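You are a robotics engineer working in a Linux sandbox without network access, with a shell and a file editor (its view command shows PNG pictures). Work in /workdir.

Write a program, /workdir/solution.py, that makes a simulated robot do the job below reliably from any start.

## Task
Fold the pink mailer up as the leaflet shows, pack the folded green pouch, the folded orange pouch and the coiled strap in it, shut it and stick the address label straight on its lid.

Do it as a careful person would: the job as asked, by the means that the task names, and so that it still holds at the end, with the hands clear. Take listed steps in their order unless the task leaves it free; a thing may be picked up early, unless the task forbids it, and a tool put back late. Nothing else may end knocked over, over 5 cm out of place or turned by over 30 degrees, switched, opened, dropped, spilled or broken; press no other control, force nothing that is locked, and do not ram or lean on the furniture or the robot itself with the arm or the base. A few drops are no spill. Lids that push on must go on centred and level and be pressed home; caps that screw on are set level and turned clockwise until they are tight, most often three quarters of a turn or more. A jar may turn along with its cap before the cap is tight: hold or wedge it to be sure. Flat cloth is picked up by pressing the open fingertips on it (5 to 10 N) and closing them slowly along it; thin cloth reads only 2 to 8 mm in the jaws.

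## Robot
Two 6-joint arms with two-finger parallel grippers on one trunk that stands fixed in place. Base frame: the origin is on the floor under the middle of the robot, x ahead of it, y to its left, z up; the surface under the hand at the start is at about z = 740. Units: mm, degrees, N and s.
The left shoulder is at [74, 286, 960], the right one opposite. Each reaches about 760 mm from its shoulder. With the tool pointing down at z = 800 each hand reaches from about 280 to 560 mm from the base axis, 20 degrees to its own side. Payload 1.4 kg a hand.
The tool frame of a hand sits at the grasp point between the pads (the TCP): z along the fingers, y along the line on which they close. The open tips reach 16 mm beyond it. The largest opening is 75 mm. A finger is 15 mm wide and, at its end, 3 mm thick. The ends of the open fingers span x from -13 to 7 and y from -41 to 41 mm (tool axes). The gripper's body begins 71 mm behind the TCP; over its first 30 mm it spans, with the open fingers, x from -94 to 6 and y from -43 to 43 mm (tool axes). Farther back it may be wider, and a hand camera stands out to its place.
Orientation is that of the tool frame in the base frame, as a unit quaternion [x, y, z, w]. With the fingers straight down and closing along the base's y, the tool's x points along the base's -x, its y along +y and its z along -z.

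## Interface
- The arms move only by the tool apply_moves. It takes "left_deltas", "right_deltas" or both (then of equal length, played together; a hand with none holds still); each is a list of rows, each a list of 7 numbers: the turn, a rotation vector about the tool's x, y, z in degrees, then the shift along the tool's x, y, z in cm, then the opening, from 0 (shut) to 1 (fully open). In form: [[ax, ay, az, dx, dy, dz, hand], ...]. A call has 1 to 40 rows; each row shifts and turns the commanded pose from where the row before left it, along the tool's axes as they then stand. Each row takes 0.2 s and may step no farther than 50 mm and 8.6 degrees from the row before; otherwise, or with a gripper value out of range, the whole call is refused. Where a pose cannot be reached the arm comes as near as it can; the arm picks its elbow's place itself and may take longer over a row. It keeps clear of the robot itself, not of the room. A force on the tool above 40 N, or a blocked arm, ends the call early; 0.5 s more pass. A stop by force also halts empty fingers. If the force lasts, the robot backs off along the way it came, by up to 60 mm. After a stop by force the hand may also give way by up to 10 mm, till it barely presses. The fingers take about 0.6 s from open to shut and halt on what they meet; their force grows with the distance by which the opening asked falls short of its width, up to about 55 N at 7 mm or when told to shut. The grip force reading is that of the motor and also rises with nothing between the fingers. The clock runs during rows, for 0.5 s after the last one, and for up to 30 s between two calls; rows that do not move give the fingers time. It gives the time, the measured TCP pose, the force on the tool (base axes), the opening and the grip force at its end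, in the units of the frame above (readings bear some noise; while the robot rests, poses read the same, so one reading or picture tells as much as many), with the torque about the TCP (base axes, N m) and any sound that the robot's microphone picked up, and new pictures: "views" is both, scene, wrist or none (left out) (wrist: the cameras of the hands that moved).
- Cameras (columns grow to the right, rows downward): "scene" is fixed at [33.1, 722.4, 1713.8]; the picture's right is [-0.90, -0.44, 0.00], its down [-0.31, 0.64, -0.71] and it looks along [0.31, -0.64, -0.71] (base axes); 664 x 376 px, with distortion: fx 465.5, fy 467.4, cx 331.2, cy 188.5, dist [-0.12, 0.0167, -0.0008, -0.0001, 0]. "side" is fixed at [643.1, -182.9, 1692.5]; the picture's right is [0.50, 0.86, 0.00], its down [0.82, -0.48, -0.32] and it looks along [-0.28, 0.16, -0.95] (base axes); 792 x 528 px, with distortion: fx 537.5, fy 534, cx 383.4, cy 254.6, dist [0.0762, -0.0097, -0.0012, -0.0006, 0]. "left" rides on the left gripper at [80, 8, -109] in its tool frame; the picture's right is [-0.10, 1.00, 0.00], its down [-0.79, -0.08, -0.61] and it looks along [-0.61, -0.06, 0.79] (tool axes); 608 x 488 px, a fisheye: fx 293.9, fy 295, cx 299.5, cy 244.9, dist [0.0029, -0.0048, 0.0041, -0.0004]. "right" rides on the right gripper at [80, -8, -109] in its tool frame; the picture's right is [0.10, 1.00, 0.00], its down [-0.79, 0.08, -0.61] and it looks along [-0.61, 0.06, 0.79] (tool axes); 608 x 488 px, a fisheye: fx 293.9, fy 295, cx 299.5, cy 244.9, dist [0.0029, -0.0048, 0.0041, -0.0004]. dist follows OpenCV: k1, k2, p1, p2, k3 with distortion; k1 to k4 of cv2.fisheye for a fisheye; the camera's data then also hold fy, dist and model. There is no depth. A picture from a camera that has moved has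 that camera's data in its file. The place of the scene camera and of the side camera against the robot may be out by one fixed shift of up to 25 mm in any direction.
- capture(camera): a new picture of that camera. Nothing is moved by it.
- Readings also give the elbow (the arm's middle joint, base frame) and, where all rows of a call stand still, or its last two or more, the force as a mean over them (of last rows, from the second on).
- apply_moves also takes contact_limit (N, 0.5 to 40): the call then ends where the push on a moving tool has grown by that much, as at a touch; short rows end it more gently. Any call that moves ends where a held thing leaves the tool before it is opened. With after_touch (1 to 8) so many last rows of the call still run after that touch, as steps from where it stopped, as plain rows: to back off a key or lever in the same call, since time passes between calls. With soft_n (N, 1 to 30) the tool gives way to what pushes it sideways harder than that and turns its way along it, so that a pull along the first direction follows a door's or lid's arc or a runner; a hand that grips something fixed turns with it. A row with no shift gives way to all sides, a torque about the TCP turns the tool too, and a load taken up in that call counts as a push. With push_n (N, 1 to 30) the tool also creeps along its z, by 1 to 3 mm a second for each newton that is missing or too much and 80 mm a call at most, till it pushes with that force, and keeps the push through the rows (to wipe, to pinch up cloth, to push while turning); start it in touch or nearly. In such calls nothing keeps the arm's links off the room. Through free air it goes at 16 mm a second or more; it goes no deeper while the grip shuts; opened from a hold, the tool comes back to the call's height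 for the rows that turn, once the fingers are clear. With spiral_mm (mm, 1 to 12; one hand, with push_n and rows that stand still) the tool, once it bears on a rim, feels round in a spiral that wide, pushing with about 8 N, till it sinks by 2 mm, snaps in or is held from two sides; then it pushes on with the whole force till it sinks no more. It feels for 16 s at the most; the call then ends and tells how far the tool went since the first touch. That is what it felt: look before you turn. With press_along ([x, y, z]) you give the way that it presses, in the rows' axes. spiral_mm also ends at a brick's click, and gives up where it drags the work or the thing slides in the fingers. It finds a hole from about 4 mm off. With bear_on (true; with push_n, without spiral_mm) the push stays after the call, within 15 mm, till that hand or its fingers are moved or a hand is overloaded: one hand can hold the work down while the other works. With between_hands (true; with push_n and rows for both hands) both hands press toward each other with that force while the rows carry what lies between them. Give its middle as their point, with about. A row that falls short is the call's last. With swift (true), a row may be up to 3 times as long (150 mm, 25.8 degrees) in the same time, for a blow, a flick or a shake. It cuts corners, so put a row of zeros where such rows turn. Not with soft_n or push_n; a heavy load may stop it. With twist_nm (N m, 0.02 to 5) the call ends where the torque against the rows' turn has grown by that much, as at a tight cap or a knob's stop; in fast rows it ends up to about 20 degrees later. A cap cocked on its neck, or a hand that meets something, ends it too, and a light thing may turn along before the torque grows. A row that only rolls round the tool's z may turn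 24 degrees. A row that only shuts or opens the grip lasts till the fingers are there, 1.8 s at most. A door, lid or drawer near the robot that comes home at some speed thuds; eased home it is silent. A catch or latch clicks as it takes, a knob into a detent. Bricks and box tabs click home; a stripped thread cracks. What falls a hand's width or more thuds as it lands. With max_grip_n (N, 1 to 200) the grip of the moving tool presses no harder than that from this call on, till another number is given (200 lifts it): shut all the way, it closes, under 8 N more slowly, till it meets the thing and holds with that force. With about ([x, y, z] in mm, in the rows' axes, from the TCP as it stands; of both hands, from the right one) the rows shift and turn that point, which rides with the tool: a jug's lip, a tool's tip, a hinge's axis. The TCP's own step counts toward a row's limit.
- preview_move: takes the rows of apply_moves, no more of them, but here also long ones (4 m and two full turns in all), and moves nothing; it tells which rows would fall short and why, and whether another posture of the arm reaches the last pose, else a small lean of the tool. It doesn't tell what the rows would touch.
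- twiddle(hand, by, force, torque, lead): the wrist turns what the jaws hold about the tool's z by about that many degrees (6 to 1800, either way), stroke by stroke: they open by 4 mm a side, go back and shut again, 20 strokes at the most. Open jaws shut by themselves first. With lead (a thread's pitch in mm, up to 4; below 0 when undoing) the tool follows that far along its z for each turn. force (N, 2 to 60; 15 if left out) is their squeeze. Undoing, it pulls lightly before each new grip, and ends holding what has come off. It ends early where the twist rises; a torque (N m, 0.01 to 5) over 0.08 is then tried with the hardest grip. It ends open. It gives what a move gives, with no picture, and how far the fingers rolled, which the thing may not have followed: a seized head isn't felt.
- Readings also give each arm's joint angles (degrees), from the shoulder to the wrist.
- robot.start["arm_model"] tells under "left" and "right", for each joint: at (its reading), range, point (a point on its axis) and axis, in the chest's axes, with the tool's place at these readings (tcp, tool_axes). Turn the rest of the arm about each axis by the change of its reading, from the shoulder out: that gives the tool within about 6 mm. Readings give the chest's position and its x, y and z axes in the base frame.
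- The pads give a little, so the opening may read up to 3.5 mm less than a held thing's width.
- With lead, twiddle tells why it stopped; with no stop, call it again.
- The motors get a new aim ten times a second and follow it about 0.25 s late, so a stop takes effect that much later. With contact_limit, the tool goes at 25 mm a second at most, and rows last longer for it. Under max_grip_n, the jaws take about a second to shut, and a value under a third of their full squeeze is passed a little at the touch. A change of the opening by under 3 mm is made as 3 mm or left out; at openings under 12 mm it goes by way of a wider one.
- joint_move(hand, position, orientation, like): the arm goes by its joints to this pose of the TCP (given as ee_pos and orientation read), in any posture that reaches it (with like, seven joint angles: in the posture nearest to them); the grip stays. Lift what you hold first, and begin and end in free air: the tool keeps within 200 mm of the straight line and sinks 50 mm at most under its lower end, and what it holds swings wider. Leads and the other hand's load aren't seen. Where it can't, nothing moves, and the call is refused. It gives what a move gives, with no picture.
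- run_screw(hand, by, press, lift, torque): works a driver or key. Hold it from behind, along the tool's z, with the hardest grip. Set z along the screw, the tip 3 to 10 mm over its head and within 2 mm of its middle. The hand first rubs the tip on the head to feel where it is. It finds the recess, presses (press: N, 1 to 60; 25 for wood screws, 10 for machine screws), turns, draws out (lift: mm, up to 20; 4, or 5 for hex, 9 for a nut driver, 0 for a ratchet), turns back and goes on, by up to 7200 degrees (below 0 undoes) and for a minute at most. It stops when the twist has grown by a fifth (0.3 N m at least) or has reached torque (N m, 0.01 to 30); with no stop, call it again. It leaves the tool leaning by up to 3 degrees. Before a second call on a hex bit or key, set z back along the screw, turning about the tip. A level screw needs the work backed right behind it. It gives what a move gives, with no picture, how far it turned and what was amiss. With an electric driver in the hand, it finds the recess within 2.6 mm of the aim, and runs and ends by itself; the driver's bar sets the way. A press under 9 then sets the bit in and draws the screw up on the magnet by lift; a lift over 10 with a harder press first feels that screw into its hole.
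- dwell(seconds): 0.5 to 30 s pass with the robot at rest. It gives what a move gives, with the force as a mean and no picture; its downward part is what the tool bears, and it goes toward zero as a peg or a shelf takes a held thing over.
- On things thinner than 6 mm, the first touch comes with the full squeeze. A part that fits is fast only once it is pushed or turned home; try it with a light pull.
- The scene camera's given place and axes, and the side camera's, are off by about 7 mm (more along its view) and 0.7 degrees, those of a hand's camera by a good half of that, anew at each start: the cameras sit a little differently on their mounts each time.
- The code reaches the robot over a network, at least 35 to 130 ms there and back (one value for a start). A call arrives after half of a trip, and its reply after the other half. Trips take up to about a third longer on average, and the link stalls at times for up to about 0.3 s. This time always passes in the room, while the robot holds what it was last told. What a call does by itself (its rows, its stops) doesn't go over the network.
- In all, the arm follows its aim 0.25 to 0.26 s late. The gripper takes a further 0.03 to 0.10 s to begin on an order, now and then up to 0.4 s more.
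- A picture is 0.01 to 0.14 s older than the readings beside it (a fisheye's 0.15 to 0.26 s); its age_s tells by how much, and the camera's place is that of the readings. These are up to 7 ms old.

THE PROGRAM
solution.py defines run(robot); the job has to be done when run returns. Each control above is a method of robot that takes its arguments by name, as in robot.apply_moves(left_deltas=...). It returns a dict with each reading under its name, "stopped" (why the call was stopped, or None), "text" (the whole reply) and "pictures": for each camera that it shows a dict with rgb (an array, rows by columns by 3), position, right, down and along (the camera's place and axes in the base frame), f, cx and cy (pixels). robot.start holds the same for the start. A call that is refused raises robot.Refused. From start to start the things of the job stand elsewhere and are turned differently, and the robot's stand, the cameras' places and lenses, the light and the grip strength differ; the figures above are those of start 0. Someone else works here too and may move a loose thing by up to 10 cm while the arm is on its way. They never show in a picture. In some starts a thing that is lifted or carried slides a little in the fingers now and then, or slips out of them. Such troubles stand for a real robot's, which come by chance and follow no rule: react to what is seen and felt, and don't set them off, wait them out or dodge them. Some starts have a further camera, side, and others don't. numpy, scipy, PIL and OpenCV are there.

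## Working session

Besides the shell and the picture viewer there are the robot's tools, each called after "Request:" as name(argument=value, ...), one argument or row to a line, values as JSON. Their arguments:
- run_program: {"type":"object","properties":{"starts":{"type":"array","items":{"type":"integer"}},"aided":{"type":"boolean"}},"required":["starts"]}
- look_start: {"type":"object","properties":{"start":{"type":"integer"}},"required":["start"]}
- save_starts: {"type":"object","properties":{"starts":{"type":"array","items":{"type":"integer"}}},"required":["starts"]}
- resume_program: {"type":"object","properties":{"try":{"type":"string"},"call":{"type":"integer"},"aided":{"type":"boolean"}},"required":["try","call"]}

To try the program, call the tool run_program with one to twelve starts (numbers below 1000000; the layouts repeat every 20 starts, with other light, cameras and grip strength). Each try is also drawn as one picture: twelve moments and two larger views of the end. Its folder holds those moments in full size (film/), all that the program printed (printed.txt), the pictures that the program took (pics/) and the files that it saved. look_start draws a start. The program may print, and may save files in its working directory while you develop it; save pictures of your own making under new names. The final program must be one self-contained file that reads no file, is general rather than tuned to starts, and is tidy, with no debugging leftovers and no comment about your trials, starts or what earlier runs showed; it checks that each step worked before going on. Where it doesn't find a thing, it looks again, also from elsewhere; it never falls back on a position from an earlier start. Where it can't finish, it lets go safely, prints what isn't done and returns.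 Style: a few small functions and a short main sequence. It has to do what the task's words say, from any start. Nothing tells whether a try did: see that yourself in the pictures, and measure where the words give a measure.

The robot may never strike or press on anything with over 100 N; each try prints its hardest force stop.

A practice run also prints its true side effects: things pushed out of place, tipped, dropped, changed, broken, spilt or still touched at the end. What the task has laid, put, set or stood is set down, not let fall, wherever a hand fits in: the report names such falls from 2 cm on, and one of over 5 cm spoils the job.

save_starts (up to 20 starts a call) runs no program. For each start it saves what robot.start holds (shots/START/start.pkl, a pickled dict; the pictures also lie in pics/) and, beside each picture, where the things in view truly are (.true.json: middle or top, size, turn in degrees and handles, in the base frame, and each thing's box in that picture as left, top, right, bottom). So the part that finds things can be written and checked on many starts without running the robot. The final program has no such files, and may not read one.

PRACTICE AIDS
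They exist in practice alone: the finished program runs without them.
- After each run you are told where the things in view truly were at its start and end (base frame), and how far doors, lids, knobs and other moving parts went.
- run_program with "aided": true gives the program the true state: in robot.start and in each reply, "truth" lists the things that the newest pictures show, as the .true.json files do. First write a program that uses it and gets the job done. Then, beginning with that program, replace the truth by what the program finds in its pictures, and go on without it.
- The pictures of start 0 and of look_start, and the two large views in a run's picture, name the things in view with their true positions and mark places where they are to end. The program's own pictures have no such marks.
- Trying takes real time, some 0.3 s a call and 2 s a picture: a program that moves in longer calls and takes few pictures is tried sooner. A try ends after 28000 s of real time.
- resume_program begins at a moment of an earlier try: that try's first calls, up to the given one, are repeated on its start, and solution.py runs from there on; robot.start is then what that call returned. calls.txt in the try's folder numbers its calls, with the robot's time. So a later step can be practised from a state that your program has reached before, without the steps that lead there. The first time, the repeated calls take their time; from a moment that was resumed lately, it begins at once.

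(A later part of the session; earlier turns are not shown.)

```bash
cd /workdir && cat solution.py && cat dev/steps.py
```

```text
import sys; sys.path.insert(0,'/workdir/dev')
from steps import *
def run(robot):
    b=Dev(robot,('044_start1',127)); s=-1; h=HAND[s]; S=lambda *a,**k:straddle(b,s,*a,**k)
    unhold(b,-s,80); restore(b,-s,-1,66); restore(b,-s,1,66,True)
    for A in(((220,40,15,28),(240,40,7,36)),((258,40,2,44),)):
        b.path({h:[S(*a,f=2 if a[0]<230 else 1,v=(a[3]-26)) for a in A]},30,20); b.tell(h); b.look(str(A[-1][0]),(h,))
    P=lambda *a,**k:palm(b,s,*a,**k)
    b.path({h:[P(22,0,14)]},20); b.tell(h); b.look('14',(h,))
    b.path({h:[P(12,5,14)]},15); b.tell(h); b.look('dn',(h,))
    b.path({h:[P(10,20,14)]},15); b.tell(h); b.look('press',(h,))
    b.path({h:[P(10,20,0)]*5}); b.tell(h); b.look('pinch',(h,))
    b.path({h:[P(10,0,14),P(14,0,30)]}); b.look('open',(h,'side'))
from exp import *
def inner(b,s,a,gap,r=38,v=0,M=None):
    u,z=np.array([156.8,1.4])+6.8*polar(a/2)+r*polar(a); c,n=polar(a)
    return b.W(s,[u,v,z],[-c,0,-n],gap=gap,M=M)
def press(b,h,H,depth=-16):
    b.path({h:[H(90),H(25)]}); b.path({h:[H(depth)]},40); b.tell(h,'press')
def curl(b,s,v=0):
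    h=HAND[s]; O=lambda u,z,ln=15: b.W(s,[u,v,z],L(-ln),gap=36,pad=X)
    b.path({h:[O(240,90),O(238,12)]}); b.path({h:[O(235,-2),O(197,-2)]},20); b.path({h:[O(195,20),O(188,46),O(175,46,35)]},12); b.wait(2); b.look('curl')
    b.path({h:[O(190,46,35),O(235,30,35)]},60)
def handle(b,s,v=0):
    h=HAND[s]; O=lambda u,z,ln=45,gap=30: b.W(s,[u,v,z],L(-ln),gap=gap,pad=X)
    b.path({h:[O(240,30),O(235,5)]}); b.path({h:[O(200,5),O(192,18),inner(b,s,40,12,v=v)]},40)
    b.path({h:[inner(b,s,40,0,v=v)]*2}); b.tell(h,'pinch')
def wing(b,a,u=112,r=122,hinge=56.6,ln=55):
    v,z=np.array([hinge,1.4])+r*polar(a); return b.W(1,[u,v,z],L(-ln))
def frame(x,y,yaw): return pose(rot(Z,yaw),[x,y,740])
def cage(b,G):
    C=lambda s,u,v,z,M: b.W(s,[u,v,z],L(-10,5),M=M)
    both=lambda *w:{HAND[s]:[C(s,*x) for x in w] for s in(1,-1)}
    M=b.M
    b.path(both((155,73,80,M),(155,73,15,M)))
    D=[blend(M,G,t) for t in np.linspace(0,1,6)]
    b.path(both((155,73,-4,M),(141,62,-4,M),*[(141,60,-4,m) for m in D],(141,54,-4,G)),50)
    b.path(both((152,70,-2,G),(155,73,60,G)),80); b.M=G; b.look('moved',follow=True)
def D(ln,az): return np.array([-np.sin(np.radians(ln))*np.cos(np.radians(az)),np.sin(np.radians(ln))*np.sin(np.radians(az)),-np.cos(np.radians(ln))])
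def plate(b,a,u,r,ln=60,az=15,off=0,s=1):
    v,z=np.array([56.6,1.4])+r*polar(a)+off*polar(a-90); return b.W(s,[u,v,z],D(ln,az))
def tuck(b,a,gap,u=55,r=197,beta=20,M=None,dz=0):
    rad=np.r_[0,polar(a)]; c,s=polar(beta)
    return b.W(1,np.array([u,56.6,1.4+dz])+r*rad,-X*c-rad*s,x=-rad,gap=gap,M=M)
def front(b,a,u,r,ln,az,off=0,s=-1):
    v,z=np.array([56.6,1.4])+r*polar(a)+off*polar(a-90); return b.W(s,[u,-v,z],D(ln,az))
# ---- v4 primitives
def hold(b,s,u=170,v=0,F=20,ln=20,fw=0,x=(0,-1,0),z=2.7):
    h=HAND[s]; H=lambda dz,f=0:b.W(s,[u,v,z+dz],L(-ln,fw),x=x,force=(0,0,-f))
    b.path({h:[H(70),H(12)]}); b.path({h:[H(0),H(0,F)]},30); b.tell(h,'hold')
def unhold(b,s,d=70):
    h=HAND[s]; b.path({h:[(b.goal[h],None),b.up(h,d)]})
def curl(b,s,p,d,x,tilt,span,F=23,side=0):
    h=HAND[s]; d=np.array(d,float)
    def C(z,t,g,f=0): return b.W(s,[*p,z],rot(d,side)@(-Z*polar(t)[0]+d*polar(t)[1]),x=x,gap=g,pad=-d,force=(0,0,-f),at=np.interp(t,(-3,3),(.35,1)))
    b.path({h:[C(70,-3,75),C(12,-3,75)]}); b.path({h:[C(2.7,-3,75),C(2.7,-3,75,F)]},30)
    T,g,w=C(2.7,-3,67,F); b.path({h:[(T,span,w)]*6},max_grip_n=8); b.tell(h,'shut')
    g=b.last[h+'_finger_gap']
    b.path({h:[(T,span,w) for T,_,w in (C(2.7,t,g,F) for t in np.linspace(-3,tilt,6))]},spin=10); b.tell(h,'tilt')
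def uncurl(b,s):
    h=HAND[s]; b.path({h:[(b.goal[h],75,b.load[h])]*3+[(b.goal[h],75),b.up(h,50)]},max_grip_n=200)
def margin(b,h,T): return b.tr[h].command(T)[2] if True else 0
def carry(b,name,to,yaw):
    t=b.look('item',('side',))[name]; c=np.array(t['centre']); h='right'
    for ln in range(0,46,5):
        az=np.degrees(np.arctan2(c[1]+300,c[0]-60)); R=rot(Z,az)@aim(lean(X,ln),-X); T=pose(R,[c[0],c[1],745+ln/8]-R@[0,0,14])
        if min(margin(b,h,T),margin(b,h,pose(None,[0,0,60])@T))>6: break
    G=pose(rot(Z,yaw-az),[*to,0])@pose(None,[-c[0],-c[1],0])@T; U=lambda T,z:pose(None,[0,0,z])@T
    b.path({h:[(U(T,70),75)]}); b.path({h:[(T,75)]},60); b.path({h:[(T,0)]*6},max_grip_n=20); b.tell(h,'grasp')
    b.path({h:[(U(T,30),0),(U(G,30),0),(G,0)]}); b.path({h:[(G,75)]*3+[(U(G,100),75)]},max_grip_n=200)
def back_wall(b):
    def P(a,u,r,ln,az,f=0,off=0):
        v,z=np.array([56.6,1.4])+r*polar(a)+off*polar(a-90); return b.W(1,[u,v,z],D(ln,az),force=np.r_[0,f*polar(a+90)])
    b.path({'right':[P(25,170,160,45,30),P(8,125,195,60,30)]})
    curl(b,-1,(110,48),Y,(1,0,0),5,60); b.look('curl',('left',))
    b.path({'right':[P(2,100,198,62,30),P(3,56,198,62,30)]},60); b.tell('right'); uncurl(b,-1); b.look('under',('right',))
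    hold(b,-1,50,-35,F=20,ln=25,x=(1,0,0))
    up=lambda A:[P(a,np.interp(a,(5,25),(55,48)),198-max(0,a-60)/3,62,30-a/3.2,min(a/15,1.2),min(a/10,5)) for a in A]
    b.path({'right':up(np.arange(5,81,5))},100); b.tell('right'); b.look('up',('right',)); b.wait(2)
    b.path({'right':[w[:2] for w in up(np.arange(75,24,-10))]},100); unhold(b,-1); b.look('low',('right',),True)
    hold(b,-1,152,-15,ln=30)
    b.path({'right':up(np.arange(30,96,5))+[P(105,10,175,55,0,1.3,5),P(120,-20,150,48,0,1.5,5),P(141,-20,140,45,0,1.8,5)]},100); b.tell('right'); b.look('over',('right',))
    b.wait(7); b.look('over',('right',))
    b.path({'right':[P(120,-20,140,45,0,.5,5),P(100,0,140,48,10,0,5),P(80,30,140,50,10,0,5),P(62,60,140,50,15,0,5),P(62,200,140,45,15,0,5)]},100); b.look('rest',('right','side'),True)
def cage_front(b,G):
    C=lambda s,u,v,z,M,f=(0,0,0): b.W(s,[u,v,z],L(-10,0),x=(1,0,0),M=M,force=f)
    both=lambda *w:{HAND[s]:[C(s,*x) for x in w] for s in(1,-1)}
    M=b.M
    b.path(both((163,-72,80,M),(163,-72,15,M)))
    b.path(both((163,-72,0,M,(0,0,-2)),*[(148,-60,0,blend(M,G,t),(-2,2,-2)) for t in np.linspace(0,1,6)]),50)
    b.path(both((160,-70,2,G),(163,-72,60,G)),80); b.M=G; b.look('moved',follow=True)
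def front_wall(b):
    curl(b,1,(72,-46),-Y,(1,0,0),17,56,F=21); b.look('curl',('right',)); b.wait(5); uncurl(b,1); b.look('rest',('right',),True)
    def P(a,r,n=0,f=0,ln=28,depth=0):
        v,z=np.array([56.6,1.4])+r*polar(a)+1.4*polar(a-90); F=f*polar(a+90)-n*polar(a)
        return b.W(1,[65,-v,z],L(-np.interp(a,(10,90),(5,30)),ln),x=(1,0,0),gap=np.interp(a,(60,100),(45,25)),pad=-Y,depth=depth,force=(0,-F[0],F[1]))
    b.path({'right':[P(60,80,ln=10,depth=9),P(30,78,depth=9),P(8,70,depth=9)]}); hold(b,-1,50,8,F=25,ln=35,x=(1,0,0))
    b.path({'right':[P(8,60,depth=9),P(8,60,4,0,depth=9)]},25); b.tell('right'); b.look('pad',('right',))
    for A in((12,20,30),(40,50,60),(70,80,90,100,110,120,130,136)):
        b.path({'right':[P(a,60,np.interp(a,(20,55),(4,0)),min(3.8,(a-8)/4),depth=9) if a<=60 else P(a,51,0,4.5,ln=30-(a-60)/8) for a in A]},30); b.tell('right'); b.look(f'a{A[-1]}',('right',))
    b.wait(7); b.look('held',('right',))
    b.path({'right':[P(a,51,0,f,ln=25) for a,f in((120,2),(100,0),(80,0),(62,0))]+[P(62,90)]},60); b.look('rest',('right','side'),True)
def precurl(b,s):
    curl(b,s,(150,0),X,(0,-1,0),38,55); b.wait(4); b.look('curl',(HAND[s],)); uncurl(b,s)
    b.path({HAND[s]:[b.W(s,[230,0,110],L(-10),gap=40)]}); b.look('rest',(HAND[s],),True)
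def ear(b,s,k,wall=77):
    """k=-1 front, +1 back"""
    h=HAND[s]; up=np.r_[0,k*polar(wall)[0],polar(wall)[1]]; inn=np.r_[0,-k*polar(wall)[1],polar(wall)[0]]
    def E(e,off=5,f=0,hgt=26,r=38):
        c,n=polar(e); rad=c*X+n*inn; tan=-n*X+c*inn
        z=D(48,np.interp(e,(0,70),(15,42))) if k>0 else D(np.interp(e,(30,100),(55,45)),np.interp(e,(0,90),(28,10)))
        return b.W(s,np.array([92.4,k*56.6,1.4])+hgt*up+r*rad-off*tan,z,force=f*tan)
    b.path({h:[E(0,30,hgt=100,r=110),E(0,30,r=80,hgt=35),E(0,25)]})
    b.path({h:[E(e,6,min(2,e/10)) for e in range(0,133,12)]},60); b.tell(h); b.wait(3); b.look('ear',(h,))
    b.path({h:[E(e) for e in (105,85,65,45)]+[E(40,15,hgt=80,r=70)]},80); b.look('rest',(h,))
def roll(b,s):
    h=HAND[s]; O=np.array([95.7,1.4])
    def C(al,ga,r,ln,f=0,gap=0,az=30):
        u,z=O+61.1*polar(al)+6.8*polar((al+ga)/2)+r*polar(ga)+2*polar(ga-90); fu,fz=f*polar(ga+90)
        return b.W(s,[u,-5,z],D(ln,az),force=(fu,0,fz),gap=gap)
    S=lambda u,z,ln=57:b.W(s,[u,-5,z],D(ln,15))
    b.path({h:[S(250,70,45),S(245,12)]}); b.path({h:[S(240,3),S(200,3)]},40); b.tell(h); b.look('under',(h,))
    b.path({h:[C(al,al+30,30,57,1.5,az=15+al/6) for al in range(0,51,10)]+[C(al,al+33,28,55,2.5) for al in range(60,91,10)]},60); b.tell(h); b.look('up',(h,))
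    V=lambda u,z,gap,f=(0,0,0):b.W(s,[u,-5,z],L(0,22),gap=gap,pad=-X,force=f)
    b.path({h:[C(90,140,30,45,3,az=35),C(90,160,30,32,3.5,az=55),V(62,74,0,(-.5,0,-3.5))]},50); b.tell(h); b.look('over',(h,))
    b.path({h:[V(62,74,72,(-.5,0,-3.5))]*2+[V(62,45,72,(0,0,-3.5))]},50); b.tell(h); b.look('down',(h,))
    b.path({h:[V(62,42,40,(0,0,-3)),V(68,28,30,(0,0,-2))]},20); b.tell(h); b.look('in',(h,))
    b.path({h:[V(78,25,19),V(87,25,10)]},10); b.tell(h); b.look('near',(h,))
    T=V(87,25,10)[0]; b.path({h:[(T,0)]*4}); b.tell(h); b.look('pinch',(h,))
    b.path({h:[(T,30)]*3}); b.look('open',(h,'side'))
def shove(b,G):
    P=lambda v,z,M=None:b.W(1,[0,v,z],L(0,42),gap=75,M=M)
    b.path({'right':[b.W(1,[200,-10,150],L(-20,10)),P(0,90),P(30,14)]}); b.path({'right':[P(50,14),P(55,14,G),P(20,30,G),P(0,90,G)]},50); b.M=G; b.look('pushed',follow=True)
def probe(b,h,T):
    """text of preview for going to T"""
    C=b.tr[h].command(T)[0]; D_=inv(b.cmd[h])@C
    t=b.robot.preview_move(**{h+'_deltas':[[float(x) for x in(*rotvec(D_[:3,:3]),*(D_[:3,3]/10),.6)]]})['text']; b.n+=1
    return t
def ear(b,s,k,wall=77,peak=130):
    h=HAND[s]; up=np.r_[0,k*polar(wall)[0],polar(wall)[1]]; inn=np.r_[0,-k*polar(wall)[1],polar(wall)[0]]
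    def E(e,off=5,f=0,hgt=26 if k>0 else 19,r=40):
        c,n=polar(e); rad=c*X+n*inn; tan=-n*X+c*inn
        z=D(48,np.interp(e,(0,70),(15,42))) if k>0 else D(np.interp(e,(30,100),(54,45)),15)
        return b.W(s,np.array([92.4,k*56.6,1.4])+hgt*up+r*rad-off*tan,z,force=f*tan)
    b.path({h:[E(0,20,hgt=90,r=110),E(0,25,r=80,hgt=30),E(0,25)]})
    b.path({h:[E(e,5,min(1.6,e/10)) for e in range(0,peak+1,10)]},60); b.tell(h); b.wait(4); b.look('ear',(h,))
    b.path({h:[E(e) for e in (105,85,65,45)]+[E(40,15,hgt=50,r=80)]},80); b.look('rest',(h,),True)
def curl(b,s,p,d,x,tilt,F=23,grip=6,fw=0):
    h=HAND[s]; d=np.array(d,float)
    def C(z,t,g,f=0): return b.W(s,[*p,z],rot(d,fw)@(-Z*polar(t)[0]+d*polar(t)[1]),x=x,gap=g,pad=-d,force=(0,0,-f),at=np.interp(t,(-3,3),(.35,1)))
    b.path({h:[C(60,-3,75),C(12,-3,75)]}); b.path({h:[C(2.7,-3,75),C(2.7,-3,75,F)]},30)
    T,g,w=C(2.7,-3,69,F); b.path({h:[(T,45,w)]*8},max_grip_n=grip); g=b.last[h+'_finger_gap']
    b.path({h:[(T,45,w) for T,_,w in (C(2.7,t,g,F) for t in np.linspace(-3,tilt,6))]},spin=12); b.tell(h,'tilt')
def roll(b,s):
    h=HAND[s]; O=np.array([95.7,1.4])
    def C(al,ga,r,ln,f=0,gap=0,az=30):
        u,z=O+61.1*polar(al)+6.8*polar((al+ga)/2)+r*polar(ga)+3*polar(ga-90); fu,fz=f*polar(ga+90)
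        return b.W(s,[u,-5,z],D(ln,az),force=(fu,0,fz),gap=gap)
    S=lambda u,z,ln=57:b.W(s,[u,-5,z],D(ln,15))
    b.path({h:[S(250,70,45),S(245,12)]}); b.path({h:[S(240,3),S(205,3)]},40); b.tell(h); b.look('under',(h,))
    b.path({h:[C(al,al+25,38,57,1.2,az=15+al/6) for al in range(0,51,10)]},60); b.tell(h); b.look('half',(h,))
    b.path({h:[C(al,al+28,40,55,2) for al in range(60,91,10)]},60); b.tell(h); b.look('up',(h,))
    V=lambda u,z,gap,f=(0,0,0):b.W(s,[u,-5,z],L(0,22),gap=gap,pad=-X,force=f)
    b.path({h:[C(90,140,42,45,2.8,az=35)]},50); b.tell(h); b.look('140',(h,))
    b.path({h:[C(90,160,42,32,3,az=55),V(48,68,0,(0,0,-3))]},50); b.tell(h); b.look('over',(h,))
    b.path({h:[V(48,68,70,(0,0,-3))]*2+[V(52,45,66,(1,0,-3))]},50); b.tell(h); b.look('down',(h,))
    b.path({h:[V(57,35,50,(1,0,-2)),V(70,26,32,(0,0,-1))]},20); b.tell(h); b.look('in',(h,))
    b.path({h:[V(78,25,19),V(87,25,10)]},10); b.tell(h); b.look('near',(h,))
    T=V(87,25,10)[0]; b.path({h:[(T,0)]*4}); b.tell(h); b.look('pinch',(h,))
    b.path({h:[(T,30)]*3}); b.look('open',(h,'side'))
def straddle(b,s,ga,r,ln,fw=22,f=0,slack=1,v=-5):
    """inner pad on the inner wall (direction ga), outer pad behind the outer wall"""
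    P=np.array([95.7,62.5])+6.8*polar((90+ga)/2)+r*polar(ga)+1.4*polar(ga-90)
    gap=min(75,(97+slack-P[0])/np.cos(np.radians(ln))); fu,fz=f*polar(ga+90)
    z=rot(Y,ln)@rot(X,fw)@-Z
    return b.W(s,[P[0],v,P[1]],z,x=rot(Y,ln)@-Y,gap=gap,pad=-X,force=(fu,0,fz))
def restore(b,s,k,top=91):
    def P(a,off=9,u=78,r=42,f=0):
        v,z=np.array([56.6,1.4])+r*polar(a)+off*polar(a-90); return b.W(s,[u,k*v,z],D(52,0 if k>0 else 30),force=(0,-k*f,0))
    b.path({HAND[s]:[P(60,15,170,75),P(60,15,130),P(60,15)]}); b.path({HAND[s]:[P(top,8,f=1.5)]},40); b.look('up',(HAND[s],))
    b.path({HAND[s]:[P(60,15),P(60,15,130),P(60,15,170,75)]}); b.look('restored',(HAND[s],))
def raise_(b,s):
    h=HAND[s]; O=np.array([95.7,1.4])
    def C(al,ga,r,ln,f=0,gap=0,az=30):
        u,z=O+61.1*polar(al)+6.8*polar((al+ga)/2)+r*polar(ga)+3*polar(ga-90); fu,fz=f*polar(ga+90)
        return b.W(s,[u,-5,z],D(ln,az),force=(fu,0,fz),gap=gap)
    S=lambda u,z,ln=57:b.W(s,[u,-5,z],D(ln,15))
    b.path({h:[S(250,70,45),S(245,12)]}); b.path({h:[S(240,3),S(205,3)]},40)
    b.path({h:[C(al,al+25,38,57,1.2,az=15+al/6) for al in range(0,51,10)]+[C(al,al+28,40,55,2) for al in range(60,91,10)]},60); b.tell(h); b.look('up',(h,))
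def earpt(b,s,k,a,gap,dz=0,f=0,e=86):
    v,z=np.array([56.6,1.4])+36*polar(a)+40*polar(a+90); F=f*unit(40*polar(a+180)+36*polar(a+90))
    return b.W(s,[92.4+40*polar(e)[0],k*v,z+dz],L(-5,38 if k>0 else 22),gap=gap,force=(0,k*F[0],F[1]))
def restore(b,s,k,a0=68,keep=False):
    h=HAND[s]; P=lambda *a,**kw:earpt(b,s,k,*a,**kw)
    b.path({h:[P(a0,36,45)]}); b.path({h:[P(a0,36)]},60); b.path({h:[P(a0,0)]*3}); b.tell(h)
    b.path({h:[P(80,0,f=1),P(90,0,f=2.5)]},30); b.look('up',(h,))
    if not keep: b.path({h:[P(90,25)]*2+[P(80,25,50)]}); b.look('restored',(h,))
def earpt(b,s,k,a,gap,dz=0,f=0,e=86):
    v,z=np.array([56.6,1.4])+36*polar(a)+40*polar(a+90); F=f*unit(40*polar(a+180)+36*polar(a+90))
    return b.W(s,[92.4+40*polar(e)[0],k*v,z+dz],L(-5,a-48 if k>0 else 112-a),gap=gap,force=(0,k*F[0],F[1]))
def restore(b,s,k,a0=68,keep=False):
    h=HAND[s]; P=lambda *a,**kw:earpt(b,s,k,*a,**kw)
    b.path({h:[P(a0,36,45)]}); b.path({h:[P(a0,36)]},60); b.path({h:[P(a0,0)]*3})
    b.path({h:[P(80,0,f=1),P(90,0,f=2.5)]},30); b.tell(h); b.look('up',(h,))
    if not keep: b.path({h:[P(90,25)]*2+[P(80,25,50)]}); b.look('restored',(h,))
def earpt(b,s,k,a,gap,dz=0,f=0,e=86,down=0):
    v,z=np.array([56.6,1.4])+36*polar(a)+40*polar(a+90); F=f*unit(40*polar(a+180)+36*polar(a+90))
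    return b.W(s,[92.4+40*polar(e)[0],k*v,z+dz],L(-5,a-44 if k>0 else 108-a),gap=gap,force=(0,k*F[0],F[1]-down))
def restore(b,s,k,a0=68,keep=False):
    h=HAND[s]; P=lambda *a,**kw:earpt(b,s,k,*a,**kw)
    b.path({h:[P(a0,36,45)]}); b.path({h:[P(a0,36)]},60); b.path({h:[P(a0,0)]*3})
    b.path({h:[P(80,0,f=1,down=2),P(90,0,f=2.5,down=3)]},30); b.tell(h); b.look('up',(h,))
    if not keep: b.path({h:[P(90,25)]*2+[P(80,25,50)]}); b.look('restored',(h,))
def H2(b,s): hold(b,s,45,0,F=20,ln=8,fw=20)
def earway(b,s,k,e,off=5,f=0,hgt=24,r=40,wall=75):
    up=np.r_[0,k*polar(wall)[0],polar(wall)[1]]; inn=np.r_[0,-k*polar(wall)[1],polar(wall)[0]]
    c,n=polar(e); rad=c*X+n*inn; tan=-n*X+c*inn; p=np.array([92.4,k*56.6,1.4])+hgt*up+r*rad-off*tan
    if k>0: return b.W(s,p,D(48,np.interp(e,(0,70),(15,42))),force=f*tan)
    return b.W(s,p-5*tan,D(42,np.interp(e,(0,50),(5,-12))),x=(1,0,0),force=f*tan)
def ear(b,s,k,peak=130):
    h=HAND[s]; E=lambda *a,**kw:earway(b,s,k,*a,**kw)
    b.path({h:[E(0,18,hgt=90,r=70),E(0,20,r=60,hgt=30),E(0,20)]})
    b.path({h:[E(e,5,min(1.6,e/10)) for e in range(0,peak+1,10)]},60); b.tell(h); b.look('ear',(h,))
    b.path({h:[E(e) for e in (105,85,65,45)]+[E(40,15,hgt=70,r=70)]},80); b.look('rest',(h,),True)
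def earpt(b,s,k,a,gap,dz=0,f=0,e=88,down=0):
    v,z=np.array([56.6,1.4])+36*polar(a)+40*polar(a+90); F=f*unit(40*polar(a+180)+36*polar(a+90))
    return b.W(s,[92.4+40*polar(e)[0],k*v,z+dz],L(0,a-44 if k>0 else 108-a),gap=gap,force=(0,k*F[0],F[1]-down))
def restore(b,s,k,a0=68,keep=False):
    h=HAND[s]; P=lambda *a,**kw:earpt(b,s,k,*a,**kw)
    b.path({h:[P(a0,36,45)]}); b.path({h:[P(a0,36)]},60); b.path({h:[P(a0,0)]*6},max_grip_n=14)
    b.path({h:[P(80,0,f=1,down=3),P(90,0,f=2.5,down=4)]},30); b.tell(h); b.look('up',(h,))
    if not keep: b.path({h:[P(90,25)]*2+[P(80,25,50)]},max_grip_n=200); b.look('restored',(h,))
def palm(b,s,z,f,gap,fw=48,v=26):
    T,g,w=b.W(s,[92.3,v,z],L(0,fw),gap=gap); F=-f*Z
    return T,g,np.r_[F,np.cross(T[:3,:3]@[6,0,-71]/1000,F)]
```

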